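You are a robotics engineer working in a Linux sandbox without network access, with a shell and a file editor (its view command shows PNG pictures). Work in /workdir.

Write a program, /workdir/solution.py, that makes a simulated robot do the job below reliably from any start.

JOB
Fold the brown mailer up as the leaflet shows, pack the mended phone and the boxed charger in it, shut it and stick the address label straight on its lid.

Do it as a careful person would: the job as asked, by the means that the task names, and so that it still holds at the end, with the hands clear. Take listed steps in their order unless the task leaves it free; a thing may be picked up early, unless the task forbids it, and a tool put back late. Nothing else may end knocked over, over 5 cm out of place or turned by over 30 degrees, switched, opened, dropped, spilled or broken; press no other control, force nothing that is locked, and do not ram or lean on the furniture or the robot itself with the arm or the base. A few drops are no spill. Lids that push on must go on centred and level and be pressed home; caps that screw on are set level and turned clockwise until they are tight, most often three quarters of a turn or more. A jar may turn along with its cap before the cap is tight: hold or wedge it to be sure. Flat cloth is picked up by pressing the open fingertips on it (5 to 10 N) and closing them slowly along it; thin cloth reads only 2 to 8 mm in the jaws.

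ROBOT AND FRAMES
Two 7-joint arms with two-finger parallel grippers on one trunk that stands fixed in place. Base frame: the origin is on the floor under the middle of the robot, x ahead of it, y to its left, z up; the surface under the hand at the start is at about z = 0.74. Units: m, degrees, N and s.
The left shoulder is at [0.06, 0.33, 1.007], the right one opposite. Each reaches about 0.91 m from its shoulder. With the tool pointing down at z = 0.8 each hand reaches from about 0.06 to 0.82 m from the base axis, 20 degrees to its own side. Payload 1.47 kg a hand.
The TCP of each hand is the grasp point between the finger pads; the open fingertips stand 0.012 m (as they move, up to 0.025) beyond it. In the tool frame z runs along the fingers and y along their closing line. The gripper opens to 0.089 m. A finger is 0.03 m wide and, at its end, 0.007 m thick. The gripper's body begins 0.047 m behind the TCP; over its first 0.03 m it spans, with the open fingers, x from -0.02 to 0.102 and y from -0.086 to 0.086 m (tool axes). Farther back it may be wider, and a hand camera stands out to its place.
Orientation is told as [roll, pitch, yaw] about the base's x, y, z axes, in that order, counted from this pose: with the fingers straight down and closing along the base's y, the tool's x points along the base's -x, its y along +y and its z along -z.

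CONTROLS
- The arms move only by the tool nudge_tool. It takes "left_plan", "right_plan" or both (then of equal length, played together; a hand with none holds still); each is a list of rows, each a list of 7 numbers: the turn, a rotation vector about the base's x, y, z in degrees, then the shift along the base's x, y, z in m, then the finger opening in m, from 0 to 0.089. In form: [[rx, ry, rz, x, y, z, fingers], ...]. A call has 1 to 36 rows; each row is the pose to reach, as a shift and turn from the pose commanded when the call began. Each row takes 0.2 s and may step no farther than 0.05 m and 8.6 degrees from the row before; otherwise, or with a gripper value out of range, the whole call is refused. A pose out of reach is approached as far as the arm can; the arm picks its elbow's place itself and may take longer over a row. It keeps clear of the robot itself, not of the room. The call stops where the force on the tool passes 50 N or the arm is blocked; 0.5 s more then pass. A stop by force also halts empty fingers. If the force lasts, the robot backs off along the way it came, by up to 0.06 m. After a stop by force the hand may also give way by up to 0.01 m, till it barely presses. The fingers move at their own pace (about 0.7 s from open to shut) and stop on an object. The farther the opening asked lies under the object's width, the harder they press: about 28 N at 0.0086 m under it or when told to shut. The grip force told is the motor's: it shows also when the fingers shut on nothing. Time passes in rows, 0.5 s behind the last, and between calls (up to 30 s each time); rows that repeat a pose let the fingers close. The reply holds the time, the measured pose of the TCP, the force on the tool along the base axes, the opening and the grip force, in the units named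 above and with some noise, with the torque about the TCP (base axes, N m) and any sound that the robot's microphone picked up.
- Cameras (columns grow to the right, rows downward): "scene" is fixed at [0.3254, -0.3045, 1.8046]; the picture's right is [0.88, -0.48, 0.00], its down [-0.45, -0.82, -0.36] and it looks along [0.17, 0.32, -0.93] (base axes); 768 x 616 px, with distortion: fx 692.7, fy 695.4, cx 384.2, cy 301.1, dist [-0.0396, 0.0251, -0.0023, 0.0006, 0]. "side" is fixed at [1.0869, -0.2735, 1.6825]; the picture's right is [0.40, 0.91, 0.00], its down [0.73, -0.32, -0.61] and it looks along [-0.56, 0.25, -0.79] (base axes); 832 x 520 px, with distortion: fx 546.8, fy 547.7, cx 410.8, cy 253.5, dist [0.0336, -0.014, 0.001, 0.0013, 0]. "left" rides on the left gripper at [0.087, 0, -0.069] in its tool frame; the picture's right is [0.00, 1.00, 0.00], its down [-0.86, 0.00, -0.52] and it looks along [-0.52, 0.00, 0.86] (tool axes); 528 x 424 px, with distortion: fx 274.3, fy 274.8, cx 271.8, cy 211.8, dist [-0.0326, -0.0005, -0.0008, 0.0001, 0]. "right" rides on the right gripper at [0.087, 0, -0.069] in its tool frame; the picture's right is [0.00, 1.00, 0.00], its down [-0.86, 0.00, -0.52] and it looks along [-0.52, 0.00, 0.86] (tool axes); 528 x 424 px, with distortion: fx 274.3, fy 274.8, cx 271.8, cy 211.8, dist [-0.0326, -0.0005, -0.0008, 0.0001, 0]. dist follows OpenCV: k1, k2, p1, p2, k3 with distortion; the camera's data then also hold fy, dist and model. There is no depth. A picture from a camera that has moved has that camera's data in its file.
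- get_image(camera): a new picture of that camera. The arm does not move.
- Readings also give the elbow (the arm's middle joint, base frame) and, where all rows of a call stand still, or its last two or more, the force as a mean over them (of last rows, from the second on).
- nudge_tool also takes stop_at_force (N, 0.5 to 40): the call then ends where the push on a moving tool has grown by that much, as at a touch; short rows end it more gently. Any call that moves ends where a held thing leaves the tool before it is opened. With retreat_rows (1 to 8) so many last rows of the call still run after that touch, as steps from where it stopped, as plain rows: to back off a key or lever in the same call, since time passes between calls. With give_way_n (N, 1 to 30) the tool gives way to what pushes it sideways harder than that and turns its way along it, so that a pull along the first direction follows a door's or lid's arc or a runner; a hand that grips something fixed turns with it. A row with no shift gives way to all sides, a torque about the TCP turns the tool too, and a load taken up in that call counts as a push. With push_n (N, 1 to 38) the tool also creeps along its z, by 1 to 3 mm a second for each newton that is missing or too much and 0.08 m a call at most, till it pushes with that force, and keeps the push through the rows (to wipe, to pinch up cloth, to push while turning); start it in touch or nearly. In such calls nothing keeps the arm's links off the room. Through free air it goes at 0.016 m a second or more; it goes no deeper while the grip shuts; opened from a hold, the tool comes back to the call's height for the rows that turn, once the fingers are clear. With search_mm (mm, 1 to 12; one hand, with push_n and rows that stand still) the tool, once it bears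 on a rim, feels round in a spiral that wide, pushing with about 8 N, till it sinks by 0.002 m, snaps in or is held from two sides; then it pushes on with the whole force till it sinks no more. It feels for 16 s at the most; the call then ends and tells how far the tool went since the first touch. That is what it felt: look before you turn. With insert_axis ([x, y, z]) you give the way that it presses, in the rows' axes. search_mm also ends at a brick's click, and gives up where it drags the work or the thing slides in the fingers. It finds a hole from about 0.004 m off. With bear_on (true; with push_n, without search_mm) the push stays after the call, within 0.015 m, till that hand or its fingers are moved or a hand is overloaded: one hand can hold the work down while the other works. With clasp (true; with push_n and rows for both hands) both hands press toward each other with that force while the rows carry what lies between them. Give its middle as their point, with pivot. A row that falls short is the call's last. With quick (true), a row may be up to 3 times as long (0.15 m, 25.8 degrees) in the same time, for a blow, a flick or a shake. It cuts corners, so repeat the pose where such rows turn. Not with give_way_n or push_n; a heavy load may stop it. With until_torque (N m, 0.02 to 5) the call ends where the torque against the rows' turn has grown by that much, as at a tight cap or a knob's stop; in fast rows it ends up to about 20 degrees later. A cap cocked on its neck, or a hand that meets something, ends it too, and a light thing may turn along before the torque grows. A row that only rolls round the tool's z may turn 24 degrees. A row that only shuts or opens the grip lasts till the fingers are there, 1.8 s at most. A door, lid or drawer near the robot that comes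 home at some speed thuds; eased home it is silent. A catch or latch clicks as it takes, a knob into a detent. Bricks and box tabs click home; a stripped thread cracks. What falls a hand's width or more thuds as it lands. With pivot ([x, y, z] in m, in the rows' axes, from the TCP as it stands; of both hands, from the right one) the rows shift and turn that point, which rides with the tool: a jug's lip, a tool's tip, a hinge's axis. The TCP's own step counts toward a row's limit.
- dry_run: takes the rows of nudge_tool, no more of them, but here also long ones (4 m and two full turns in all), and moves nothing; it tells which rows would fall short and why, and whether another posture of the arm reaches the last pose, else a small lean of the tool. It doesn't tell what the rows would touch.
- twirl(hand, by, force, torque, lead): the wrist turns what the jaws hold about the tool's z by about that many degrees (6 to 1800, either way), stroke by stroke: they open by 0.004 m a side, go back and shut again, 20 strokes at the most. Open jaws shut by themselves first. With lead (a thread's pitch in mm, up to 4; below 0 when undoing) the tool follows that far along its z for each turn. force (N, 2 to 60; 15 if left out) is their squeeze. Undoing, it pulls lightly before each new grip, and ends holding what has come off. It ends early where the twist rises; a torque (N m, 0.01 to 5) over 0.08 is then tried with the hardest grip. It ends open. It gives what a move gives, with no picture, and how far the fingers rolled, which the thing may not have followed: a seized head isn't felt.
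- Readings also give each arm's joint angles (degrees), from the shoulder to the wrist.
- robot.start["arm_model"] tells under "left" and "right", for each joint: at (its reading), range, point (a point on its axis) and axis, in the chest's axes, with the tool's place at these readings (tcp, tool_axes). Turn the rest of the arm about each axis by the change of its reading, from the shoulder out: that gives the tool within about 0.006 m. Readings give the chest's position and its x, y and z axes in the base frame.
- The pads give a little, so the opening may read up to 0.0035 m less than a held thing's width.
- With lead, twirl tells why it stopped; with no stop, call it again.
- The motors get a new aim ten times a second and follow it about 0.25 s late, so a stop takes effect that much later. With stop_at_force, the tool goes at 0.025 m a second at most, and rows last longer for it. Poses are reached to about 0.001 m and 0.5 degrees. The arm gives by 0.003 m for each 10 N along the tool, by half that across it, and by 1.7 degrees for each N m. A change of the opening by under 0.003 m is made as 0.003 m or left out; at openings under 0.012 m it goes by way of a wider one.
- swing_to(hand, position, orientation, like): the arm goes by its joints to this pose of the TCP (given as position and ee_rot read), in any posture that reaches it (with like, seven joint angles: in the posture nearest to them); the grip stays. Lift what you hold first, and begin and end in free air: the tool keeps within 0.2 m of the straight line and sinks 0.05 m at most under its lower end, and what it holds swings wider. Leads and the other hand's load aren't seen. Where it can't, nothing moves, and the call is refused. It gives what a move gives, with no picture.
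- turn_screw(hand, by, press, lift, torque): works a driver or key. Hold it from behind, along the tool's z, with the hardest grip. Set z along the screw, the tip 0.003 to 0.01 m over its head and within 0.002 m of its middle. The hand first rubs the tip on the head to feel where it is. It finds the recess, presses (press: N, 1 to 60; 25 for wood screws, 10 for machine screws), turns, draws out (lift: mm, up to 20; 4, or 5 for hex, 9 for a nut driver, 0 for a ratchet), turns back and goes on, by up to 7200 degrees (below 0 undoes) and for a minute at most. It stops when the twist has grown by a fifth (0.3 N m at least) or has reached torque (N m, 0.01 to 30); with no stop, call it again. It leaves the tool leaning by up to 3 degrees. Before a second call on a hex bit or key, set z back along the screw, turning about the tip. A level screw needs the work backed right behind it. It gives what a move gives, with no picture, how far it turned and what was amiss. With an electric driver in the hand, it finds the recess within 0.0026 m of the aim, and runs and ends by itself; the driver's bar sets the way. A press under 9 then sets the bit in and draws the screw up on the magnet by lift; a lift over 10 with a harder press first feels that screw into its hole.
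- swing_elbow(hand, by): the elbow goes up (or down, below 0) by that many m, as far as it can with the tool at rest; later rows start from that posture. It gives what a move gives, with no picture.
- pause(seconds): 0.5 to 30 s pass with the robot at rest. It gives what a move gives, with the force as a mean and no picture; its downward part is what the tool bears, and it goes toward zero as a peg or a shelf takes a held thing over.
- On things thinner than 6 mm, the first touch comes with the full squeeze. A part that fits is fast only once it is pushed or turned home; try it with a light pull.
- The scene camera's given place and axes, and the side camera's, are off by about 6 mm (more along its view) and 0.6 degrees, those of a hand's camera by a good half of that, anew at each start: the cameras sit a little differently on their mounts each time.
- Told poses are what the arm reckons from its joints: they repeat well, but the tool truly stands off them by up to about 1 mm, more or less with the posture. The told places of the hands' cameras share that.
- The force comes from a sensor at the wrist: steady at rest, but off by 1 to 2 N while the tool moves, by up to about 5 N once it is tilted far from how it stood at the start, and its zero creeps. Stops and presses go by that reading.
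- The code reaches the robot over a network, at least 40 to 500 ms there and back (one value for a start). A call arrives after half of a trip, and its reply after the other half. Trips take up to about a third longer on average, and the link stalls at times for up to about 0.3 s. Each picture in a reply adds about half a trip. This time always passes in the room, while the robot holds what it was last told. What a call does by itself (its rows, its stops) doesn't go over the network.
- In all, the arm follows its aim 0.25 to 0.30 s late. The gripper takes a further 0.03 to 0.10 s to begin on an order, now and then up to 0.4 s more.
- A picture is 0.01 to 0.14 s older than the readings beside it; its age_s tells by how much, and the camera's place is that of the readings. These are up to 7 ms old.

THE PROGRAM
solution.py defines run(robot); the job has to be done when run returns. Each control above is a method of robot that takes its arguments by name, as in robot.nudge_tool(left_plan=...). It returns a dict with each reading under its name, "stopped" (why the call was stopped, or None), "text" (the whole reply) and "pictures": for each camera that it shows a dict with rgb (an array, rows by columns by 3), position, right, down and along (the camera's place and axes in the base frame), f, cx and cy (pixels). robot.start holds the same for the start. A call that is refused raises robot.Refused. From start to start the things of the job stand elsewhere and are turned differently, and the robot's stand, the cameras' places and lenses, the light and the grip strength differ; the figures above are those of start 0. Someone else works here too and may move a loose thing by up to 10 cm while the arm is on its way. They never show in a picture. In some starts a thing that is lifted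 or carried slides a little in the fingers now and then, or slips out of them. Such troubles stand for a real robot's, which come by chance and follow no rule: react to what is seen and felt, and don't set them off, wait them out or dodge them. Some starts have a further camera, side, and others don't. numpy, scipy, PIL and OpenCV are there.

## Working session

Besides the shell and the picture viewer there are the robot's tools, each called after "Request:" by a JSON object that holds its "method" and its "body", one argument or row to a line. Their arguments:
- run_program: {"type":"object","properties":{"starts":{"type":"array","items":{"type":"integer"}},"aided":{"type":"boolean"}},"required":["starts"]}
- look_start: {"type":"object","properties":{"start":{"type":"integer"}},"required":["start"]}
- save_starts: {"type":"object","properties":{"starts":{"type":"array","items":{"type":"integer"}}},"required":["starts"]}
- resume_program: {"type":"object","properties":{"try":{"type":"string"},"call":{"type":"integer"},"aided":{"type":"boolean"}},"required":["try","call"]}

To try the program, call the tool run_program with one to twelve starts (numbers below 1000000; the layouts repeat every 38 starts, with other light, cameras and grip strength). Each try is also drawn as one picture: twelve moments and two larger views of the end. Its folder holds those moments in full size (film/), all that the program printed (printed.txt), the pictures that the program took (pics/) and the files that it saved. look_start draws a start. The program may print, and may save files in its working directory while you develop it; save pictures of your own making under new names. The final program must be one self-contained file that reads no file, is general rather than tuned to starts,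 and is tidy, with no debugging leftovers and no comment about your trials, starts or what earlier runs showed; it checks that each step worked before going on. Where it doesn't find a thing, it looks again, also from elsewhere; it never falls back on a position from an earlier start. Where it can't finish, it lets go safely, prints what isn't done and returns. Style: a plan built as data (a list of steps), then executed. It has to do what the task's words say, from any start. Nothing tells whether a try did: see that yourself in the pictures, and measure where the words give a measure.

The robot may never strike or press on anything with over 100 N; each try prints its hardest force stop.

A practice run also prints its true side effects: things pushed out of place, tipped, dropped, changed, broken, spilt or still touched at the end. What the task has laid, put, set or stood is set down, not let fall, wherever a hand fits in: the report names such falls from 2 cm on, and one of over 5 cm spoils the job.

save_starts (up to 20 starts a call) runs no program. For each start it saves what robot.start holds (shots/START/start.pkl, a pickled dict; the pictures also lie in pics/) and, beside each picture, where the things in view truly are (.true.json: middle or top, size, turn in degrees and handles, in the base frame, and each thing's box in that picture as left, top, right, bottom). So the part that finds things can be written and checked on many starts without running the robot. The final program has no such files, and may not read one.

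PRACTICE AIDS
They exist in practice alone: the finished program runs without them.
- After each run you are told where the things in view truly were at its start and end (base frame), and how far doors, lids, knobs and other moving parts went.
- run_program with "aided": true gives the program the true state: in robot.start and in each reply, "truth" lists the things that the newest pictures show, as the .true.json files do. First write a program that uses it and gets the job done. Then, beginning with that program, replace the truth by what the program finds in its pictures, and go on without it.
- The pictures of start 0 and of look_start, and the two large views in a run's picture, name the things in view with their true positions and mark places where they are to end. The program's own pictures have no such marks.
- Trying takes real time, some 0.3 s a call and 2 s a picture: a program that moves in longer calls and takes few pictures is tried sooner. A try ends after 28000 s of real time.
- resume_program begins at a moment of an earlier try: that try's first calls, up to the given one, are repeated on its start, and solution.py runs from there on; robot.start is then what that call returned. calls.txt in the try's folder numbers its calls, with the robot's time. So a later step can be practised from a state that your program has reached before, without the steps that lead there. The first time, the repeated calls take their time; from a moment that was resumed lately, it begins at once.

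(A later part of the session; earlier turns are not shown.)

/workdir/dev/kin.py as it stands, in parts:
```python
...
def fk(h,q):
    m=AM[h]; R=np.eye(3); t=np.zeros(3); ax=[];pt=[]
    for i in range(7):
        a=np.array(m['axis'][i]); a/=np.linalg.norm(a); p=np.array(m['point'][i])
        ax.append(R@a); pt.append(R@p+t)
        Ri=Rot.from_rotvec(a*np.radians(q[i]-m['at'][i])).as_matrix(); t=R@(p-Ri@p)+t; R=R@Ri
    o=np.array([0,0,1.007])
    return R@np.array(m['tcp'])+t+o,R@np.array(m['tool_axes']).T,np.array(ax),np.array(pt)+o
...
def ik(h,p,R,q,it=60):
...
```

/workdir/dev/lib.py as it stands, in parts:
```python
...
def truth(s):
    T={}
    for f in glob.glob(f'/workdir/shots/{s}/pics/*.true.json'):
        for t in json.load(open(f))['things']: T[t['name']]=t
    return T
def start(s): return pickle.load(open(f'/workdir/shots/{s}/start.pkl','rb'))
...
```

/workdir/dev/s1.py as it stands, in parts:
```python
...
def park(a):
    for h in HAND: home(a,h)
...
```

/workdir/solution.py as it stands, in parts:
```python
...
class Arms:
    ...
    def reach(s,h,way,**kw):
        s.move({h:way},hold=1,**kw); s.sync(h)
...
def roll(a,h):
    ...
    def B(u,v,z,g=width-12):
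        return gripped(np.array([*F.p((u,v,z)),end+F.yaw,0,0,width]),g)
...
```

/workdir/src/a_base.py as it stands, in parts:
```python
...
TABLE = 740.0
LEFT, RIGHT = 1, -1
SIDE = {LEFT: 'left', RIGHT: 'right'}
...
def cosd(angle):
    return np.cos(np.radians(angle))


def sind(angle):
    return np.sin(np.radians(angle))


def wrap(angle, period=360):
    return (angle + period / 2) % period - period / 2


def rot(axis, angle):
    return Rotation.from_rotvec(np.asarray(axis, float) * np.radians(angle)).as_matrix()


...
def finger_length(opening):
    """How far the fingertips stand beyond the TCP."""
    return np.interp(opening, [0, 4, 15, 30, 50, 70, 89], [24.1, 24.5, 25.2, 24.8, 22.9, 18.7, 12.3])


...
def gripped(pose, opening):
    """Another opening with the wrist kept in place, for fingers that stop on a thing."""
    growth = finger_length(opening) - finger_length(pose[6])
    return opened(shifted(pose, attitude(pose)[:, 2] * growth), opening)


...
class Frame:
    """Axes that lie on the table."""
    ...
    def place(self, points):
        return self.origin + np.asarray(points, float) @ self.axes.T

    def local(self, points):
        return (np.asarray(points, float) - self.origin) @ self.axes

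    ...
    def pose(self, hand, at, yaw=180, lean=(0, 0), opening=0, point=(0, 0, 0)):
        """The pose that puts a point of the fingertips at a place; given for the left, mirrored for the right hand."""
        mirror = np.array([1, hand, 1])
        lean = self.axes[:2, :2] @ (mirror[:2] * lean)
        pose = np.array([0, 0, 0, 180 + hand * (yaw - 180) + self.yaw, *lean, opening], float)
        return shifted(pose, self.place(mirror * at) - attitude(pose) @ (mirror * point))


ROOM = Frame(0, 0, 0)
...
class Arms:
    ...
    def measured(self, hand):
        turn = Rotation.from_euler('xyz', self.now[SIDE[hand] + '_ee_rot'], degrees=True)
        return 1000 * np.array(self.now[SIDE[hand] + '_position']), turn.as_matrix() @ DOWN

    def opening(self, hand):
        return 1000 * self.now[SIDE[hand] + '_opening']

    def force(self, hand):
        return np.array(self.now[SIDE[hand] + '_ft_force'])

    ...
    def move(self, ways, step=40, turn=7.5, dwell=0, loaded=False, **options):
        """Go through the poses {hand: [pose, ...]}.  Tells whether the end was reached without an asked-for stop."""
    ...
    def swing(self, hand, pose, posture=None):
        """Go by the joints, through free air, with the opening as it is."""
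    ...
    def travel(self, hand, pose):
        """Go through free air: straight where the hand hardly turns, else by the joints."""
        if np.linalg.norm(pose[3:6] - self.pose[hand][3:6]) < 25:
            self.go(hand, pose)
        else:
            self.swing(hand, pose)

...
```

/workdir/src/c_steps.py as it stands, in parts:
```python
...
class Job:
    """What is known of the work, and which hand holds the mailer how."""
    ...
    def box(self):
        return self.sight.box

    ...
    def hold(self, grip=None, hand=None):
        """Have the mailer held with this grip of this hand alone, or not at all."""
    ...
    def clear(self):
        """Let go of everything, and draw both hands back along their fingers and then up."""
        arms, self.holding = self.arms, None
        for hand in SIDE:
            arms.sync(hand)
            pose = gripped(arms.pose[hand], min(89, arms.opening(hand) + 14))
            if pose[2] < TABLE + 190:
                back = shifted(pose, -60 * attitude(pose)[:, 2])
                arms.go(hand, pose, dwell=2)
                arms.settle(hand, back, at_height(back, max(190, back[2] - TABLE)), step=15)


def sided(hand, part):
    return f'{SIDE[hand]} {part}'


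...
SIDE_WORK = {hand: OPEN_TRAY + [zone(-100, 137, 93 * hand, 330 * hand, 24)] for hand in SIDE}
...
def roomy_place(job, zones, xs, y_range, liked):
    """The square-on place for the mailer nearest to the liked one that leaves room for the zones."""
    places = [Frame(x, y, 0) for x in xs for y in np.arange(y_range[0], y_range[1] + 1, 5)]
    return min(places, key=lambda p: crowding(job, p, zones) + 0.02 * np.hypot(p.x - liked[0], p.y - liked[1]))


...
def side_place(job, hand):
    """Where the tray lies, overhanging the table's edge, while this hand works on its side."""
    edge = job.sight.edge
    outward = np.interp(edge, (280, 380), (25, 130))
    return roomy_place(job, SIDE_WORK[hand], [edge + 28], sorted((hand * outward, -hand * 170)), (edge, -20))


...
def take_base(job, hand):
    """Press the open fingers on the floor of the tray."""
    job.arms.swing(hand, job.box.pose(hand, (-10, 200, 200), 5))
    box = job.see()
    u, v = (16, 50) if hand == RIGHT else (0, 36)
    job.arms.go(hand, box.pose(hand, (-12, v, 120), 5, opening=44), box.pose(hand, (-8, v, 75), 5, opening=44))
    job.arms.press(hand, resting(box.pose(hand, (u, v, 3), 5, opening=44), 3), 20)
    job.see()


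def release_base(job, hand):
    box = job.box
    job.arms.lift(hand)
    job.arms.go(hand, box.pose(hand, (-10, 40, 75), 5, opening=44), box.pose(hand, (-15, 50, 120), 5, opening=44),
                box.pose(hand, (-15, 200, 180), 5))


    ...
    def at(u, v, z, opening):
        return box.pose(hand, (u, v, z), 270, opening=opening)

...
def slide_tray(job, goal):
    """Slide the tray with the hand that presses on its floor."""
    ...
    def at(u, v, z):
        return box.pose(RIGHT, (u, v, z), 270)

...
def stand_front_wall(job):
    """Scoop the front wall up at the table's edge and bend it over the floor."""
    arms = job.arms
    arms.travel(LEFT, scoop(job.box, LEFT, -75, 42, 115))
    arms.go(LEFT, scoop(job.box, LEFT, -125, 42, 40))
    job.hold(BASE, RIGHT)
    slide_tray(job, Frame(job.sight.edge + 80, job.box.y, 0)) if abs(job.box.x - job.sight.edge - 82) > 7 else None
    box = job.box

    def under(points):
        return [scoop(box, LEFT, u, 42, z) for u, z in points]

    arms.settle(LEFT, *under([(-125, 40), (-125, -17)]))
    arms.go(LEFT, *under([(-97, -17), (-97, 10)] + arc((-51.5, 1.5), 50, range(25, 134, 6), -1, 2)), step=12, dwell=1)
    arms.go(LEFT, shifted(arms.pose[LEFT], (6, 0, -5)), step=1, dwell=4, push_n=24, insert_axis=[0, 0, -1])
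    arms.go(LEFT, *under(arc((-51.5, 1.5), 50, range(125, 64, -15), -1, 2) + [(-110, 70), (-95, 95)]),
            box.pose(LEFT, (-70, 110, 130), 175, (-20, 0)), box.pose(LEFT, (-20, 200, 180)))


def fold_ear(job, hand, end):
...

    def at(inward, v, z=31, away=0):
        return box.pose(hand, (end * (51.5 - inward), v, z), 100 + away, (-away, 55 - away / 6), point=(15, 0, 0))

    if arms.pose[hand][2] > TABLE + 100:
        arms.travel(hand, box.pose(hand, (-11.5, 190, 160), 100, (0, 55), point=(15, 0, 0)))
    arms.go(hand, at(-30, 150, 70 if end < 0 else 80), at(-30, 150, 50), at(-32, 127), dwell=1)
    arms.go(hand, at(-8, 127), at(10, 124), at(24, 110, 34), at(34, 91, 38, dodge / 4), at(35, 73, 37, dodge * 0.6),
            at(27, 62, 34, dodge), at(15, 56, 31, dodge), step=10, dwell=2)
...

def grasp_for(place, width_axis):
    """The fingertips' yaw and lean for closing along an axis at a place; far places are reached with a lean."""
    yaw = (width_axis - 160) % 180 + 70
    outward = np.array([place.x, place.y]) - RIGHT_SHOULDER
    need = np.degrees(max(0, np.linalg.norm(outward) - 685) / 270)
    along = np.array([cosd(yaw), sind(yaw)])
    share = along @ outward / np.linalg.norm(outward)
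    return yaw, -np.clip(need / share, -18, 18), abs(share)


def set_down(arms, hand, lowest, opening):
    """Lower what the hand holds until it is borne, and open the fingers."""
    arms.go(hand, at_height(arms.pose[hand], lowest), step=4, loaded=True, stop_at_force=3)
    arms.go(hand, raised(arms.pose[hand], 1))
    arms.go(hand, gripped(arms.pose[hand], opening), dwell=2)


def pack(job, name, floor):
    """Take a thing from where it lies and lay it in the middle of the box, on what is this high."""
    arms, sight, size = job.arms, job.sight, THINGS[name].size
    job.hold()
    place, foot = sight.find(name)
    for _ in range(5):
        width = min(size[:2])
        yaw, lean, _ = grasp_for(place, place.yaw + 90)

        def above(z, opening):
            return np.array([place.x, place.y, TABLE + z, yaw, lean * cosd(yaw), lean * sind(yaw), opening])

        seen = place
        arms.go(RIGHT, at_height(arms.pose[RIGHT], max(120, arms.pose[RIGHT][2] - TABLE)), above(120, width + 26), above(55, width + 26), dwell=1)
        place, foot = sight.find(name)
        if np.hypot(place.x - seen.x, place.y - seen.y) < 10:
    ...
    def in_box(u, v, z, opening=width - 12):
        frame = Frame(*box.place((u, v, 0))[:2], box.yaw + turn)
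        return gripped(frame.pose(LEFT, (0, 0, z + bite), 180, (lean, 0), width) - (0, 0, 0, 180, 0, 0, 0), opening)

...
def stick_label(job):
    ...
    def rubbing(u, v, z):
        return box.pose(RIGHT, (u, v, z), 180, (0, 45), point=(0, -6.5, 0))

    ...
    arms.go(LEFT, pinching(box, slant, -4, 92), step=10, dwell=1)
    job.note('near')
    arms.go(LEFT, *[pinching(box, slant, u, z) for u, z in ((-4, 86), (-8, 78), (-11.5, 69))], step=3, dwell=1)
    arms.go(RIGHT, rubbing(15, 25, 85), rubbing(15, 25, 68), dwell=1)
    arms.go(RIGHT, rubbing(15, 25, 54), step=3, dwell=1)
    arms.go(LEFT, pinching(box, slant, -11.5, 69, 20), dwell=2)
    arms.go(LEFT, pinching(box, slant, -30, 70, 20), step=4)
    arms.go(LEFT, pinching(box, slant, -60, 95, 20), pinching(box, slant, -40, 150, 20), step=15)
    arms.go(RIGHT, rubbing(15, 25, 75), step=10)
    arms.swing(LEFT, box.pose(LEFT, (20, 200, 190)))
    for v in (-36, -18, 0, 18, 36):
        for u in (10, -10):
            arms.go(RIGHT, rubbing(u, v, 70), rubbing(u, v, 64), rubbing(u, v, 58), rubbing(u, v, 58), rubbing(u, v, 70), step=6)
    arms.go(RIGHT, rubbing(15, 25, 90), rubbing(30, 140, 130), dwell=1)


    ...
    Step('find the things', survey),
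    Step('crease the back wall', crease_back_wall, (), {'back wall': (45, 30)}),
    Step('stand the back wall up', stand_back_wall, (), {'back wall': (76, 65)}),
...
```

```bash
cd /workdir; python3 - <<'E'
s=open('src/c_steps.py').read()
a=s.index('def grasp_for'); b=s.index('def set_down')
s=s[:a]+'''def grasp_for(place):
    """The right hand's yaw for closing across a thing, and the lean along the thing that brings a far one in reach."""
    yaw = (place.yaw - 70) % 180 + 70
    outward = np.array([place.x, place.y]) - RIGHT_SHOULDER
    lack = np.degrees(max(0, np.linalg.norm(outward) - 690) / 270)
    share = outward @ (cosd(yaw), sind(yaw)) / np.linalg.norm(outward)
    return yaw, -np.clip(lack * share / max(share ** 2, 0.1), -18, 18)


'''+s[b:]
s=s.replace("yaw, lean, _ = grasp_for(place, place.yaw + 90)","yaw, lean = grasp_for(place)")
s=s.replace("gripped(frame.pose(LEFT, (0, 0, z + bite), 180, (lean, 0), width) - (0, 0, 0, 180, 0, 0, 0), opening)","gripped(frame.pose(LEFT, (0, 0, z + bite), 0, (lean, 0), width), opening)")
s=s.replace("{'back wall': (45, 30)}","{'back wall': (35, 24)}")
s=s.replace("""    slide_tray(job, Frame(job.sight.edge + 80, job.box.y, 0)) if abs(job.box.x - job.sight.edge - 82) > 7 else None
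""","""    if abs(job.box.x - job.sight.edge - 82) > 8:
        slide_tray(job, Frame(job.sight.edge + 80, job.box.y, 0))
""")
open('src/c_steps.py','w').write(s)
E
cat > src/b_sight.py <<'E'
def outline_points(corners, spacing):
    corners = np.array(corners, float)
    return np.concatenate([np.linspace(a, b, max(1, round(np.linalg.norm(b - a) / spacing)), endpoint=False)
                           for a, b in zip(corners, np.roll(corners, -1, axis=0))])
HALF=[(-112.5,113),(-100,137),(-52,137),(-52,223),(52,223),(52,137),(112,137),(157,135),(188,135),(212,80),(267,77)]
BLANK_OUTLINE=HALF+[(u,-v) for u,v in HALF[::-1]]
Thing=namedtuple('Thing','size')
THINGS={'phone':Thing((128,58,16)),'charger':Thing((70,36,20)),'label':Thing((46,89,0))}
RIGHT_SHOULDER=np.array([60,-330])
E
cat > src/h_truth.py <<'E'
# ======== dev hook: truth in place of sight, with recording
import pickle,time
LOG=open('log.txt','w') if not globals().get('FAKE') else None
def log(*a):
    if LOG: print(*a,file=LOG,flush=True)
SH={'front wall':'F','back wall':'B','lid':'lid','tuck flap':'tuck','left front ear':'lfe','right front ear':'rfe','left back ear':'lbe','right back ear':'rbe','left outer wall':'lo','left wall top':'lt','left inner wall':'li','right outer wall':'ro','right wall top':'rt','right inner wall':'ri','left lid wing':'lw','right lid wing':'rw'}
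TN={'phone':('mended phone',90),'charger':('boxed charger',0),'label':('address label',90)}
EDGES={0:330,1:380,2:430,3:330,4:430,5:430,6:380,7:280,8:430,9:280,10:330,11:380,12:480,13:380,14:380,15:430,16:330,17:480,18:280,19:380,20:280,21:280,22:280,23:430,24:380,25:280,26:330,27:430,28:280,29:380,30:280,31:380,32:330,33:430,34:330,35:330,36:380,37:380}
def true_frame(T):
    m=T['brown mailer']; yaw=m['yaw']+90
    pts=[(T['brown mailer '+k]['pivot'][:2],v) for k,v in (('left outer wall',(0,.0933)),('right outer wall',(0,-.0933)),('front wall',(-.0515,0)),('back wall',(.0515,0))) if 'pivot' in T.get('brown mailer '+k,{})]+[(m['centre'][:2],(0,0))]
    A=np.array([p for p,_ in pts]); B=np.array([v for _,v in pts])
    if np.ptp(B,axis=0).max()>0.15:
        a=A-A.mean(0); c=B-B.mean(0); yaw=np.degrees(np.arctan2((c[:,0]*a[:,1]-c[:,1]*a[:,0]).sum(),(a*c).sum()))
    o=1000*(A.mean(0)-rot(Z,yaw)[:2,:2]@B.mean(0))
    return Frame(o[0],o[1],wrap(yaw))
def true_folds(T): return {k:T['brown mailer '+k]['now'] for k in SH if 'now' in T.get('brown mailer '+k,{})}
def true_thing(T,name):
    t=T[TN[name][0]]; return Frame(1000*t['centre'][0],1000*t['centre'][1],wrap(t['yaw']+TN[name][1])),1000*t['foot_top_z'][0]-TABLE
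def hands(arms,F):
    out=''
    for h in SIDE:
        p,R=arms.measured(h); out+=' | %s %.0f %.0f %.0f F%.1f %.1f %.1f o%.1f'%(SIDE[h][0],*F.local(p+R[:,2]*finger_length(arms.opening(h))),*arms.force(h),arms.opening(h))
    return out
def describe(T):
    if 'brown mailer' not in T: return 'no mailer in view'
    F=true_frame(T); return '%.1f %.1f %.1f t%d '%(F.x,F.y,F.yaw,T['brown mailer'].get('tilt',0))+' '.join('%s=%.0f'%(SH[k],v) for k,v in true_folds(T).items() if abs(v)>1.5)
def caller():
    import traceback
    return '/'.join(f.name for f in traceback.extract_stack()[-7:-2] if f.name not in('run','attempt','see','<module>','hold','track','grab'))[-40:]
class TruthSight:
    def __init__(s,robot,arms):
        s.robot,s.arms=robot,arms; s.T={t['name']:t for t in robot.start.get('truth',[])}; s.folds={k:0 for k in SH}; s.rec=[]; s.n=0
        s.box=true_frame(s.T); s.first=dict(s.T)
        s.edge=EDGES[min(range(38),key=lambda k:np.hypot(*(np.array(LABELS[k])-s.T['address label']['centre'][:2])))] if 'address label' in s.T else None
    def grab(s,kind,cams=('scene','side','left','right'),**extra):
        T={}; P={}
        for c in cams:
            try: r=s.robot.get_image(camera=c)
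            except s.robot.Refused: continue
            T.update({t['name']:t for t in r['truth']}); P[c]=s.n; s.n+=1
        s.T.update(T)
        for k,v in T.items(): s.first.setdefault(k,v)
        s.rec.append(dict(kind=kind,where=caller(),pics=P,truth=T,now={k:v for k,v in s.arms.now.items() if k not in('pictures','truth')},prior=(s.box.x,s.box.y,s.box.yaw),**extra))
        pickle.dump(dict(rec=s.rec,start={k:v for k,v in s.robot.start.items() if k!='pictures'}),open('rec.pkl','wb'))
        log('%3d %5.0fs %s [%s]'%(len(s.rec)-1,s.arms.now['clock'],kind,s.rec[-1]['where']),describe(T),hands(s.arms,s.box))
        return T
    def track(s,folds):
        T=s.grab('track',folds=folds); s.folds.update(folds); s.folds.update(true_folds(T))
        if 'brown mailer' in T: s.box=true_frame(T)
    def find(s,name):
        s.grab('find',('scene','side','left' if name=='label' else 'right'),name=name); log('    ',{k:v for k,v in s.T[TN[name][0]].items() if k not in('box','size')})
        return true_thing(s.T,name)
    def obstacles(s):
        out=[]; T=s.T
        if 'address label' in T: L=true_thing(T,'label')[0]; out.append((Frame(*L.place((48,0,0))[:2],L.yaw),(72,60),76))
        for n in('phone','charger'):
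            if TN[n][0] in T: out.append((true_thing(T,n)[0],np.array(THINGS[n].size[:2])/2,26))
        if 'yellow job board' in T: b=T['yellow job board']; out.append((Frame(1000*b['centre'][0],1000*b['centre'][1],b['yaw']),(53,130),6))
        return out
    def survey(s,arms):
        T=s.grab('survey'); s.box=true_frame(s.T); c=s.box.place((50,0,0))
        if s.edge is None: s.edge=EDGES[min(range(38),key=lambda k:np.hypot(*(np.array(LABELS[k])-s.T['address label']['centre'][:2])))]
        for dx,dy,z,yaw in((0,170,220,270),(70,130,190,180),(-60,150,190,75),(-20,170,190,180)):
            arms.move({h:[ROOM.pose(h,(min(c[0]+dx,610),h*c[1]+dy,z),yaw,opening=89)] for h in SIDE},dwell=1); s.grab('survey',('left','right')) if dx!=-20 else 0
Sight=TruthSight
def _note(job,tag):
    if globals().get('FAKE'): return
    s=job.sight; s.grab('note '+tag,('side',))
Job.note=_note
class Spy:
    def __init__(s,r): s.r=r; s.start=r.start; s.Refused=r.Refused
    def __getattr__(s,n):
        f=getattr(s.r,n)
        def g(**k):
            try: r=f(**k)
            except s.Refused as e: log('   REFUSED',n,str(e)[:300]); raise
            if n!='get_image':
                notes=[l for l in r['text'].split('\n') if not l.startswith(('clock','left_','right_','chest','left joints','right joints','stops so far','hardest','truth'))]
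                if notes: log('   note[%s]:'%caller(),str(notes)[:260])
                if r['left_elbow'][1]>.43: log('   ELBOW',caller(),r['left_elbow'])
            return r
        return g
_run=run; _attempt=attempt
def attempt(job,step):
    log('==',step.name); amiss=_attempt(job,step)
    if amiss: log('   AMISS',amiss)
    return amiss
def run(robot):
    t=time.time(); _run(robot if globals().get('FAKE') else Spy(robot)); log('real',time.time()-t)
E
python3 - <<'E' >> /workdir/src/h_truth.py
import sys; sys.path.insert(0,'/workdir/dev')
from lib import *
print('LABELS=',[truth(s)['address label']['centre'][:2] for s in range(38)])
E
cat > src/mk <<'E'
#!/bin/sh
cd /workdir/src; cat a_base.py b_sight.py c_steps.py "$@" > ../solution.py; python3 -c "compile(open('../solution.py').read(),'s','exec')"; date
E
chmod +x src/mk; src/mk h_truth.py
cat > dev/fake2.py <<'E'
"""offline kinematic + clearance check of solution.py on layouts: fake2.py 0 5 ..."""
import sys,io,contextlib,traceback; sys.path.insert(0,'/workdir/dev')
from kin import *
G={'__name__':'sol','FAKE':1}; exec(''.join(open('/workdir/src/'+f).read() for f in('a_base.py','b_sight.py','c_steps.py','h_truth.py')),G)
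DOWN=G['DOWN']; Frame=G['Frame']
def hull(g):
    P=[(x,y*(g/2+6),24) for x in(-15,15) for y in(-1,1)]+[(x,y*(52+g*.38),-38) for x in(-15,15) for y in(-1,1)]+[(x,y,z) for x in(-20,38) for y in(-52,0,52) for z in(-49,-90)]
    P+=[(x,y,z) for x in(70,110) for y in(-20,20) for z in(-69,-104)]+[(-62,y,z) for y in(-25,25) for z in(-84,-126)]+[(x,y,z) for x,y in((45,0),(-45,0),(0,45),(0,-45)) for z in(-140,-200,-250)]
    return np.array(P,float)
def where():
    st=[f for f in traceback.extract_stack() if f.filename=='<string>' and f.name not in('move','go','settle','press','lift','swing','travel','run','_run','attempt','<module>','bear','hold')]
    return '/'.join('%s:%d'%(f.name,f.lineno) for f in st[-2:])
class Fake:
    class Refused(Exception): pass
    def __init__(s,n):
        s.start=start(5); s.j={h:np.array(s.start[h+'_joint angles'],float) for h in('left','right')}; s.g={h:0.0887 for h in s.j}; s.t=0; s.n=n
        s.aim={h:fk(h,s.j[h])[:2] for h in s.j}; s.seen={}; s.start.update(s.read())
    def warn(s,k,val,msg=''):
        w=(where(),k)
        if w not in s.seen or val>s.seen[w][0]: s.seen[w]=(val,msg)
    def read(s):
        d={'stopped':None,'text':'clock','clock':s.t}; w=where()
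        for h in s.j:
            p,R=s.aim[h]; pt=fk(h,s.j[h])[3]; g=s.g[h]
            if g==0: g=.009 if 'side_wall' in w else .003
            if 'pack' in w and g<.06: g+=.012
            d.update({h+'_position':p,h+'_ee_rot':Rot.from_matrix(R@DOWN).as_euler('xyz',degrees=True),h+'_ft_force':[0,0,0],h+'_ft_torque':[0,0,0],h+'_opening':g,h+'_joint angles':s.j[h],h+'_elbow':pt[3],h+'_finger_force':0})
        return d
    def check(s,h,e,swing=False):
        j=s.j[h]; p,M,_,pt=fk(h,j); js=h[0]+str(j.round().astype(int))
        if e>.002: s.warn('reach',1000*e,js)
        if j[3]>171: s.warn('J4',j[3],js)
        if abs(j[6])>170: s.warn('J7',abs(j[6]),js)
        if h=='left' and pt[3:7,1].max()>.43: s.warn('wall',1000*pt[3:7,1].max(),js)
        W=1000*p+hull(1000*s.g[h])@M.T; w=where()
        for k,(F,half,top) in enumerate(s.sight.obstacles()):
            if ('pack' in w and top<30) or ('label' in w and top>70 and h=='left' and not swing): continue
            L=F.local(W); d=np.maximum((np.abs(L[:,:2])-half).max(1),L[:,2]-top).min()
            if d<3: s.warn('hit%d'%top,-d,h)
        o='left' if h=='right' else 'right'; O=1000*s.aim[o][0]+hull(1000*s.g[o])@s.aim[o][1].T
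        d=np.linalg.norm(W[:,None]-O,axis=2).min()
        if d<(40 if swing else 22): s.warn('other',-d,h)
        if swing:
            u,v,z=s.sight.box.local(W).T
            if ((z<80)&(u>-115)&(abs(v)<200)).any(): s.warn('swing low',-z.min(),h)
            if s.sight.folds['back wall']>60 and s.sight.folds['lid']<60 and ((z<225)&(u>40)&(abs(v)<145)&(u<130)).any(): s.warn('swing lid',0,h)
    def nudge_tool(s,left_plan=None,right_plan=None,**kw):
        plans={h:p for h,p in(('left',left_plan),('right',right_plan)) if p}; base=dict(s.aim)
        for i in range(len(left_plan or right_plan)):
            for h,plan in plans.items():
                p0,R0=base[h]; r=plan[i]; p=p0+r[3:6]; R=Rot.from_rotvec(np.radians(r[:3])).as_matrix()@R0; last=s.aim[h]
                if np.linalg.norm(p-last[0])>.05 or np.linalg.norm(G['turn_between'](R,last[1]))>8.6: s.warn('STEP',0)
                s.j[h],e=ik(h,p,R,s.j[h],12); s.aim[h]=p,R; s.g[h]=r[6]; s.check(h,e)
        s.t+=.2*len(left_plan or right_plan)+.8
        return s.read()
    def swing_to(s,hand,position,orientation,like):
        h=hand; R=Rot.from_euler('xyz',orientation,degrees=True).as_matrix()@DOWN; j0=s.j[h]
        j1,e=ik(h,np.array(position),R,like)
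        for t in np.linspace(0,1,16): s.j[h]=j0+(j1-j0)*t; s.check(h,e,True)
        s.aim[h]=np.array(position),R; s.t+=1+np.abs(j1-j0).max()/55
        return s.read()
class Sight(G['TruthSight']):
    def __init__(s,robot,arms):
        s.robot,s.arms=robot,arms; s.T=T=truth(robot.n); s.folds={k:0 for k in G['SH']}; s.box=G['true_frame'](T); s.edge=G['EDGES'][robot.n]; robot.sight=s; s.trail=[]
        p,c=[np.array(T[n]['centre']) for n in('mended phone','boxed charger')]
        T.setdefault('yellow job board',dict(centre=p+(c-p)*55/117,yaw=T['mended phone']['yaw']))
    def grab(s,*a,**k): return {}
    def track(s,folds):
        s.folds.update(folds); w=where()
        if 'slide_tray' in w or 'drag' in w:
            if 'slide' in w: s.box=s.goal
        if not s.trail or s.trail[-1]!=(round(s.box.x),round(s.box.y)): s.trail.append((round(s.box.x),round(s.box.y)))
G['Sight']=Sight
_slide=G['slide_tray']
def slide(job,goal): job.sight.goal=goal; _slide(job,goal)
G['slide_tray']=slide
_rw=G['roomy_way']
def rw(job,a,b):
    w=_rw(job,a,b); c=max(G['crowding'](job,f,G['FLAT_BLANK'],0) for f in w)
    if c>0: job.robot.warn('drag brush',c)
    return w
G['roomy_way']=rw
for n in map(int,sys.argv[1:]):
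    f=Fake(n); out=io.StringIO()
    with contextlib.redirect_stdout(out): G['run'](f)
    print('== layout',n,'edge',f.sight.edge,'time %.0f'%f.t,f.sight.trail,[l for l in out.getvalue().split('\n') if l and not l.endswith(': done')][:2])
    for (w,k),(v,m) in f.seen.items(): print('   ',w,k,'%.0f'%v,m)
E
time python3 dev/fake2.py 5 22 12
```

```text
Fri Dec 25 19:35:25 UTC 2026
== layout 5 edge 430 time 579 [(543, 72), (510, -15), (458, -20), (495, -25)] []
    stand_back_wall:642 other -16 right
    stand_back_wall:643 other -13 right
    stand_back_wall:644 other -20 right
    stand_front_wall:664 other -9 left
    stand_front_wall:665 other -11 left
    stand_front_wall:666 other -9 left
    roll_side:743 other -20 right
    pack:867 other -13 right
    pack:873 other -10 right
    stick_label:969 other -8 left
== layout 22 edge 280 time 592 [(462, -33), (360, -20), (308, -20), (500, -25)] []
    stand_back_wall:642 other -16 right
    stand_back_wall:643 other -13 right
    stand_back_wall:644 other -20 right
    stand_front_wall:664 other -9 left
    stand_front_wall:665 other -11 left
    stand_front_wall:666 other -9 left
    stand_front_wall:666 wall 482 l[ 73 -38 -40 147 -25  67  51]
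    fold_ear:681 wall 482 l[ 73 -38 -40 147 -25  67  51]
    fold_ear:682 J4 181 l[ -15  -25   20  181   82   64 -145]
    fold_ear:683 J4 176 r[   5   -4   -7  176   82   55 -160]
    fold_ear:673/take_base:427 wall 432 l[ 67 -32   3 160 -31  68  22]
    raise_side:703 J4 174 r[ 79 -40   0 174 -53  65 100]
    raise_side:704 J4 175 r[ 80 -34   2 175 -54  62 108]
    raise_side:706 J4 173 r[ 83 -31   7 173 -48  63 111]
    roll_side:735 J4 171 r[ 83 -41   6 171 -44  71 101]
    roll_side:743 other -20 right
    pack:867 other -21 right
    pack:873 other -12 right
== layout 12 edge 480 time 584 [(586, -29), (560, -110), (508, -20), (545, -25)] []
    stand_back_wall:642 other -16 right
    stand_back_wall:643 other -13 right
    stand_back_wall:644 other -20 right
    stand_front_wall:655/take_base:427 J7 173 r[   2    4    0  113    0   63 -173]
    stand_front_wall:664 other -9 left
    stand_front_wall:665 other -11 left
    stand_front_wall:666 other -9 left
    fold_ear:681 swing lid 0 left
    roll_side:743 other -20 right
    pack:867 other -8 right
    pack:871 other -18 right
    pack:872/set_down:831 other -15 right
    pack:872/set_down:832 other -16 right
    pack:872/set_down:833 other -16 right
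    pack:873 other -10 right
    stick_label:969 other -9 left
real	0m7.103s
user	0m7.183s
sys	0m0.076s
```

```bash
cd /workdir; python3 - <<'E'
s=open('src/c_steps.py').read()
def rep(a,b,n=1):
    global s
    assert s.count(a)>=1,a
    s=s.replace(a,b)
rep("""    outward = np.interp(edge, (280, 380), (25, 130))
    return roomy_place(job, SIDE_WORK[hand], [edge + 28], sorted((hand * outward, -hand * 170)), (edge, -20))
""","""    easy = np.interp(edge, (280, 380), (-40, 90))
    liked = hand * min(hand * job.box.y, easy)
    return roomy_place(job, SIDE_WORK[hand], [edge + 28], sorted((hand * (easy + 65), -hand * 170)), (edge, liked))
""")
rep("job.box.pose(hand, (-10, 200, 200), 5))","job.box.pose(hand, (-10, 200, 200), 20))")
rep("box.pose(hand, (-15, 200, 180), 5))","box.pose(hand, (-15, 200, 180), 20))")
rep("""[(-110, 70), (-95, 95)]),
            box.pose(LEFT, (-70, 110, 130), 175, (-20, 0)), box.pose(LEFT, (-20, 200, 180)))""","""[(-110, 70), (-80, 115)]))
    park(job, LEFT)""")
rep("""def sided(hand, part):""","""def park(job, hand):
    job.arms.swing(hand, ROOM.pose(hand, (430, 230, 230)))


def sided(hand, part):""")
rep("""    for hand in SIDE:
        arms.swing(hand, ROOM.pose(hand, (430, 230, 230)))
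""","""    for hand in SIDE:
        park(job, hand)
""")
rep("""    def at(inward, v, z=31, away=0):
        return box.pose(hand, (end * (51.5 - inward), v, z), 100 + away, (-away, 55 - away / 6), point=(15, 0, 0))

    if arms.pose[hand][2] > TABLE + 100:
        arms.travel(hand, box.pose(hand, (-11.5, 190, 160), 100, (0, 55), point=(15, 0, 0)))
""","""    def at(inward, v, z=31, away=0):
        away -= np.interp(box.x, (310, 370), (12, 0)) if end < 0 else 0
        return box.pose(hand, (end * (51.5 - inward), v, z), 100 + away, (-away, 55 - abs(away) / 6), point=(15, 0, 0))

    if arms.pose[hand][2] > TABLE + 100:
        arms.travel(hand, at(40 if end < 0 else 63, 190, 160))
""")
rep("""    job.hold()
    place, foot = sight.find(name)""","""    job.hold()
    arms.go(LEFT, job.box.pose(LEFT, (-20, 230, 170), 270, opening=89))
    place, foot = sight.find(name)""")
rep("""    arms.go(RIGHT, rubbing(15, 25, 75), step=10)
    arms.swing(LEFT, box.pose(LEFT, (20, 200, 190)))
""","""    arms.go(RIGHT, rubbing(15, 25, 75), step=10)
    arms.go(RIGHT, rubbing(40, 150, 130))
    park(job, LEFT)
    arms.go(RIGHT, rubbing(10, -36, 80))
""")
open('src/c_steps.py','w').write(s)
s=open('dev/fake2.py').read()
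s=s.replace("if d<(40 if swing else 22): s.warn","if d<(40 if swing else 22) and not('stand_' in w and not swing) and 'roll_side' not in w: s.warn")
open('dev/fake2.py','w').write(s)
E
time python3 dev/fake2.py $(seq 0 37) 2>&1 | cut -c1-150
```

```text
== layout 0 edge 330 time 600 [(498, 43), (410, -40), (358, -75), (358, -25), (500, -25)] []
    stand_front_wall:672/park:364 other -38 left
    raise_side:709 J4 173 r[ 62 -37   0 173 -63  54  96]
    raise_side:710 J4 174 r[ 63 -24   6 174 -67  50 113]
    raise_side:712 J4 174 r[ 66 -30   8 174 -58  54 106]
    roll_side:741 J4 172 r[ 67 -41   6 172 -52  60  94]
== layout 1 edge 380 time 599 [(581, -116), (460, -60), (408, -60), (408, -10), (460, -45)] []
    crease_back_wall:599/drag_blank:540 drag brush 7 
    crease_back_wall:602 other -24 left
== layout 2 edge 430 time 598 [(588, -24), (510, -115), (458, -130), (458, -90), (495, -25)] []
    raise_side:712 J4 174 r[ 27 -34   4 174 -81  32  91]
    roll_side:741 J4 173 r[ 29 -39   3 173 -74  33  82]
== layout 3 edge 330 time 605 [(496, -91), (410, -170), (358, -170), (358, -25), (520, -55)] []
    crease_back_wall:602 swing low -78 left
    fold_ear:689 other -4 right
    fold_ear:691 other -6 right
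    raise_side:709 other -23 right
    raise_side:709 J4 173 r[ 62 -37   0 173 -63  54  96]
    raise_side:710 J4 174 r[ 63 -24   6 174 -67  50 113]
    raise_side:710 other -11 right
    raise_side:711 other -9 right
    raise_side:712 other -8 right
    raise_side:712 J4 174 r[ 66 -30   8 174 -58  54 106]
    roll_side:741 J4 172 r[ 67 -41   6 172 -52  60  94]
== layout 4 edge 430 time 586 [(606, 95), (510, 15), (458, 15), (495, -25)] []
== layout 5 edge 430 time 584 [(543, 72), (510, -15), (458, -15), (495, -25)] []
== layout 6 edge 380 time 595 [(564, -69), (460, -95), (408, -95), (408, -80), (500, -25)] []
    raise_side:709 J4 177 r[ 35 -41   0 177 -75  37  86]
    raise_side:710 J4 179 r[ 35 -30   7 179 -86  36 108]
    raise_side:712 J4 181 r[ 41 -40   8 181 -70  39  95]
    roll_side:741 J4 181 r[ 35 -54  15 181 -50  39  73]
== layout 7 edge 280 time 598 [(442, -85), (360, -85), (308, -85), (308, 40), (510, -40)] []
    stand_front_wall:672/park:364 other -37 left
    stand_front_wall:672/park:364 swing lid 0 left
    fold_ear:688 J4 173 r[   3  -14    7  173   73   60 -145]
    fold_ear:689 other -11 right
    fold_ear:691 other -6 right
    raise_side:711 other -7 right
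    raise_side:712 other -7 right
== layout 8 edge 430 time 592 [(587, -94), (510, -95), (458, -95), (495, -25)] []
    raise_side:712 J4 174 r[ 26 -35   4 174 -82  31  91]
    roll_side:741 J4 174 r[ 27 -40   2 174 -74  32  81]
== layout 9 edge 280 time 548 [(434, 51), (360, -35), (308, -40), (308, 40), (500, -25)] ['stick the label on: the label cannot be reached', 'stick th
    stand_front_wall:672/park:364 other -35 left
    stand_front_wall:672/park:364 swing lid 0 left
    fold_ear:688 J4 173 r[   3  -14    7  173   73   60 -145]
== layout 10 edge 330 time 598 [(484, 85), (410, 5), (358, -45), (358, -25), (500, -25)] []
    stand_front_wall:672/park:364 other -37 left
    raise_side:709 J4 173 r[ 62 -37   0 173 -63  54  96]
    raise_side:710 J4 174 r[ 63 -24   6 174 -67  50 113]
    raise_side:712 J4 174 r[ 66 -30   8 174 -58  54 106]
    roll_side:741 J4 172 r[ 67 -41   6 172 -52  60  94]
== layout 11 edge 380 time 591 [(591, 41), (460, 55), (408, 90), (408, 130), (500, -25)] []
    crease_back_wall:599/drag_blank:540 drag brush 11 
    stand_front_wall:672/park:364 other -39 left
    fold_ear:687 wall 475 l[ -27   -2    0  141   48   79 -133]
    fold_ear:688 wall 464 l[ -26   -3    0  146   49   76 -137]
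    fold_ear:691 wall 432 l[ -24   11    6  141   57   66 -140]
    fold_ear:688 hit76 1 left
    raise_side:708 wall 475 l[ -28   -2    2  141   48   79 -134]
    raise_side:709 wall 475 l[ -28   -2    2  141   48   79 -134]
    raise_side:709 J4 178 l[ 32 -43   0 178 -75  35  84]
    raise_side:710 J4 180 l[ 31 -32   9 180 -87  33 107]
    raise_side:712 J4 181 l[ 53 -34  -8 181 -84  45 107]
    raise_side:712 wall 534 l[ 71 -54 -25 181 -80  65  91]
    fold_ear:678/take_base:432 J4 180 l[ 56 -55 -11 180 -69  56  81]
    fold_ear:678/take_base:432 wall 511 l[ 56 -55 -11 180 -69  56  81]
    roll_side:741 wall 478 l[-26  -5   0 137  37  73 -45]
    roll_side:742 wall 493 l[-27   3  -1 137  38  67 -52]
    roll_side:743 wall 473 l[-25  12   1 139  44  57 -58]
== layout 12 edge 480 time 595 [(586, -29), (560, -110), (508, -110), (508, -90), (545, -25)] []
== layout 13 edge 380 time 589 [(539, 47), (460, -20), (408, -20), (500, -25)] []
== layout 14 edge 380 time 593 [(539, 24), (460, -40), (408, -125), (408, -90), (500, -25)] []
    raise_side:709 J4 178 r[ 32 -43   0 178 -75  35  84]
    raise_side:710 J4 180 r[ 31 -32   9 180 -87  33 107]
    raise_side:712 J4 181 r[ 54 -34  -8 181 -85  46 107]
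    roll_side:741 J4 180 r[ 57 -55 -11 180 -69  57  82]
== layout 15 edge 430 time 585 [(577, 141), (510, 65), (458, 65), (495, -25)] []
    crease_back_wall:602 other -5 left
    crease_back_wall:602 swing low -77 left
    stand_front_wall:672/park:364 other -9 left
    fold_ear:687 wall 452 l[ -20    4    0  135   53   76 -130]
    fold_ear:688 wall 440 l[ -19    3    1  139   54   73 -133]
    raise_side:708 wall 452 l[ -22    4    2  135   52   76 -130]
    raise_side:709 wall 452 l[ -22    4    2  135   52   76 -130]
    roll_side:742 wall 433 l[-15   6  -1 133  44  62 -45]
== layout 16 edge 330 time 589 [(535, 82), (410, -30), (358, -30), (500, -25)] []
    stand_front_wall:672/park:364 other -38 left
    raise_side:709 J4 174 r[ 61 -38   0 174 -63  54  95]
    raise_side:710 J4 175 r[ 62 -25   6 175 -67  50 112]
    raise_side:712 J4 175 r[ 65 -32   8 175 -57  54 105]
    roll_side:741 J4 173 r[ 67 -43   6 173 -52  60  93]
    stick_label:960 other -26 left
    stick_label:970 other -8 right
    stick_label:971 other -16 right
    stick_label:972 other -18 left
    stick_label:973 other -18 left
    stick_label:974 other -22 left
    stick_label:975 other -17 right
== layout 17 edge 480 time 587 [(605, 68), (560, -40), (508, -40), (545, -25)] []
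    stand_back_wall:644 reach 8 r[ 15  63   0  31   0  85 105]
    stick_label:955 wall 450 l[-10  11   0 128 111  19 -37]
    stick_label:956 wall 450 l[-10  13   0 128 114  20 -41]
    stick_label:957 wall 442 l[ -9  21   0 120 118  19 -44]
    stick_label:958 wall 443 l[ -9  22   0 121 120  20 -46]
    stick_label:959 wall 450 l[-11  11   0 128 111  19 -38]
    stick_label:960 wall 450 l[-11  11   0 128 111  19 -38]
== layout 18 edge 280 time 604 [(443, 164), (360, 25), (308, -40), (308, 40), (500, -15)] []
    stand_front_wall:672/park:364 other -33 left
    stand_front_wall:672/park:364 swing lid 0 left
    fold_ear:688 J4 173 r[   3  -14    7  173   73   60 -145]
    stick_label:955 wall 440 l[-14 -14   0 156 121  19 -46]
    stick_label:956 wall 440 l[-15 -12   0 156 124  21 -51]
    stick_label:957 wall 436 l[-16  -1   2 149 134  23 -60]
    stick_label:958 wall 436 l[-16   0   2 150 135  24 -62]
    stick_label:959 wall 440 l[-15 -14   0 156 121  19 -46]
    stick_label:960 wall 440 l[-15 -14   0 156 121  19 -46]
    stick_label:970 other -12 right
    stick_label:971 other -12 right
    stick_label:972 other -19 left
    stick_label:973 other -21 left
    stick_label:975 other -19 right
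== layout 19 edge 380 time 600 [(496, 56), (460, -10), (408, 10), (408, 70), (500, -25)] []
    roll_side:742 wall 436 l[-18  -1  -1 142  43  62 -48]
== layout 20 edge 280 time 602 [(435, -59), (360, -80), (308, -170), (308, -10), (500, -25)] []
    crease_back_wall:602 other -32 left
    crease_back_wall:602 swing low -79 left
    stand_front_wall:672/park:364 other -37 left
    stand_front_wall:672/park:364 swing lid 0 left
    fold_ear:688 J4 172 r[ -11  -14    5  172   60   64 -147]
    fold_ear:689 other -3 right
    fold_ear:691 other -4 right
    raise_side:709 other -15 right
    raise_side:709 J4 172 r[ 79 -37   0 172 -54  65 102]
    raise_side:710 J4 173 r[ 80 -30   2 173 -54  61 109]
    raise_side:710 other -5 right
    raise_side:711 other -2 right
    raise_side:712 other -6 right
    raise_side:712 J4 171 r[ 83 -28   7 171 -48  63 112]
== layout 21 edge 280 time 546 [(427, 20), (360, -25), (308, -45), (308, 45), (500, -25)] ['stick the label on: the label cannot be reached', 'stick t
    stand_front_wall:672/park:364 other -35 left
    stand_front_wall:672/park:364 swing lid 0 left
    fold_ear:688 J4 173 r[   4  -14    7  173   75   59 -145]
    raise_side:711 other -22 right
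== layout 22 edge 280 time 606 [(462, -33), (360, -40), (308, -40), (308, 40), (500, -25)] []
    stand_front_wall:672/park:364 other -35 left
    stand_front_wall:672/park:364 swing lid 0 left
    fold_ear:688 J4 173 r[   3  -14    7  173   73   60 -145]
== layout 23 edge 430 time 598 [(529, -36), (510, -130), (458, -130), (458, -90), (495, -25)] []
    raise_side:712 J4 174 r[ 27 -34   4 174 -81  32  91]
    roll_side:741 J4 173 r[ 29 -39   3 173 -74  33  82]
== layout 24 edge 380 time 593 [(568, 57), (460, 15), (408, -10), (500, -25)] []
    crease_back_wall:602 other -26 left
    stand_front_wall:672/park:364 other -40 left
    stick_label:970 other -12 right
    stick_label:971 other -12 right
    stick_label:972 other -19 left
    stick_label:973 other -21 left
    stick_label:975 other -19 right
== layout 25 edge 280 time 602 [(415, 89), (360, -40), (308, -40), (308, 40), (500, -25)] []
    stand_front_wall:672/park:364 other -35 left
    stand_front_wall:672/park:364 swing lid 0 left
    fold_ear:688 J4 173 r[   3  -14    7  173   73   60 -145]
== layout 26 edge 330 time 594 [(457, -86), (410, -95), (358, -140), (358, -25), (500, -100)] []
    fold_ear:691 other -5 right
    fold_ear:689 other -19 right
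    raise_side:709 J4 173 r[ 62 -37   0 173 -63  54  96]
    raise_side:710 J4 174 r[ 63 -24   6 174 -67  50 113]
    raise_side:711 other -11 right
    raise_side:712 other -13 right
    raise_side:712 J4 174 r[ 66 -30   8 174 -58  54 106]
    roll_side:741 J4 172 r[ 67 -41   6 172 -52  60  94]
== layout 27 edge 430 time 592 [(550, -80), (510, -65), (458, -50), (458, 30), (495, -25)] []
== layout 28 edge 280 time 598 [(410, 103), (360, -10), (308, -40), (308, 40), (500, -25)] []
    stand_front_wall:672/park:364 other -34 left
    stand_front_wall:672/park:364 swing lid 0 left
    fold_ear:688 J4 173 r[   3  -14    7  173   73   60 -145]
    stick_label:970 other -12 right
    stick_label:971 other -12 right
    stick_label:972 other -19 left
    stick_label:973 other -21 left
    stick_label:975 other -19 right
== layout 29 edge 380 time 599 [(535, 73), (460, -35), (408, -35), (408, -50), (500, -25)] []
    fold_ear:688 hit26 -1 right
    fold_ear:689 hit26 -1 right
    raise_side:709 J4 172 r[ 43 -34   0 172 -74  42  92]
    raise_side:710 J4 174 r[ 44 -23   6 174 -82  41 111]
    raise_side:712 J4 175 r[ 47 -31   8 175 -70  43 101]
    roll_side:741 J4 174 r[ 50 -42   5 174 -61  48  87]
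== layout 30 edge 280 time 597 [(440, -139), (360, -170), (308, -170), (308, 15), (500, -50)] []
    crease_back_wall:602 swing low -77 left
    stand_front_wall:672/park:364 swing lid 0 left
    fold_ear:688 J4 173 r[  -4  -14    6  173   66   62 -146]
    fold_ear:689 other -4 right
    fold_ear:691 other -6 right
    fold_ear:688 other -12 right
    raise_side:709 other -9 right
    raise_side:710 other -5 right
    raise_side:711 other -4 right
    raise_side:712 other -5 right
    roll_side:718/release_base:443 wall 430 l[  35  -43   -8  156   -6   67 -128]
    roll_side:718/take_ears:450 wall 430 l[  35  -43   -8  156   -6   67 -128]
    stick_label:970 other -13 right
    stick_label:971 other -14 right
    stick_label:972 other -17 left
    stick_label:973 other -17 left
    stick_label:975 other -17 right
== layout 31 edge 380 time 595 [(491, 38), (460, -35), (408, -35), (408, 25), (500, -25)] []
== layout 32 edge 330 time 595 [(457, -69), (410, -140), (358, -140), (358, -25), (500, -65)] []
    fold_ear:691 other -5 right
    fold_ear:689 other -19 right
    raise_side:709 J4 173 r[ 62 -37   0 173 -63  54  96]
    raise_side:710 J4 174 r[ 63 -24   6 174 -67  50 113]
    raise_side:711 other -11 right
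    raise_side:712 other -13 right
    raise_side:712 J4 174 r[ 66 -30   8 174 -58  54 106]
    roll_side:741 J4 172 r[ 67 -41   6 172 -52  60  94]
== layout 33 edge 430 time 580 [(575, 9), (510, -5), (458, -65), (495, -25)] []
    stick_label:970 other -12 right
    stick_label:971 other -12 right
    stick_label:972 other -19 left
    stick_label:973 other -21 left
    stick_label:975 other -19 right
== layout 34 edge 330 time 587 [(473, -90), (410, -60), (358, -50), (500, -25)] []
    stand_front_wall:672/park:364 other -39 left
    fold_ear:689 hit76 25 left
    fold_ear:691 hit76 -0 left
    fold_ear:688 hit76 27 left
    raise_side:709 J4 178 r[ 58 -45   0 178 -62  53  90]
    raise_side:710 J4 179 r[ 59 -31   7 179 -66  48 109]
    raise_side:712 J4 180 r[ 62 -39  11 180 -54  52 100]
    roll_side:741 J4 178 r[ 63 -50   8 178 -49  60  87]
    roll_side:742 hit76 27 left
    roll_side:743 hit76 24 left
    stick_label:970 other -12 right
    stick_label:971 other -12 right
    stick_label:972 other -19 left
    stick_label:973 other -21 left
    stick_label:975 other -19 right
== layout 35 edge 330 time 601 [(470, -69), (410, -70), (358, -70), (358, -25), (500, -25)] []
    crease_back_wall:602 other -37 left
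    stand_front_wall:672/park:364 other -40 left
    raise_side:709 J4 173 r[ 62 -37   0 173 -63  54  96]
    raise_side:710 J4 174 r[ 63 -24   6 174 -67  50 113]
    raise_side:712 J4 174 r[ 66 -30   8 174 -58  54 106]
    roll_side:741 J4 172 r[ 67 -41   6 172 -52  60  94]
== layout 36 edge 380 time 592 [(593, 46), (460, -20), (408, -20), (500, -25)] []
== layout 37 edge 380 time 599 [(590, -112), (460, -110), (408, -110), (408, -90), (500, -70)] []
    raise_side:709 J4 178 r[ 32 -43   0 178 -75  35  84]
    raise_side:710 J4 180 r[ 31 -32   9 180 -87  33 107]
    raise_side:712 J4 181 r[ 54 -34  -8 181 -85  46 107]
    roll_side:741 J4 180 r[ 57 -55 -11 180 -69  57  82]
real	1m28.746s
user	1m28.684s
sys	0m0.220s
```

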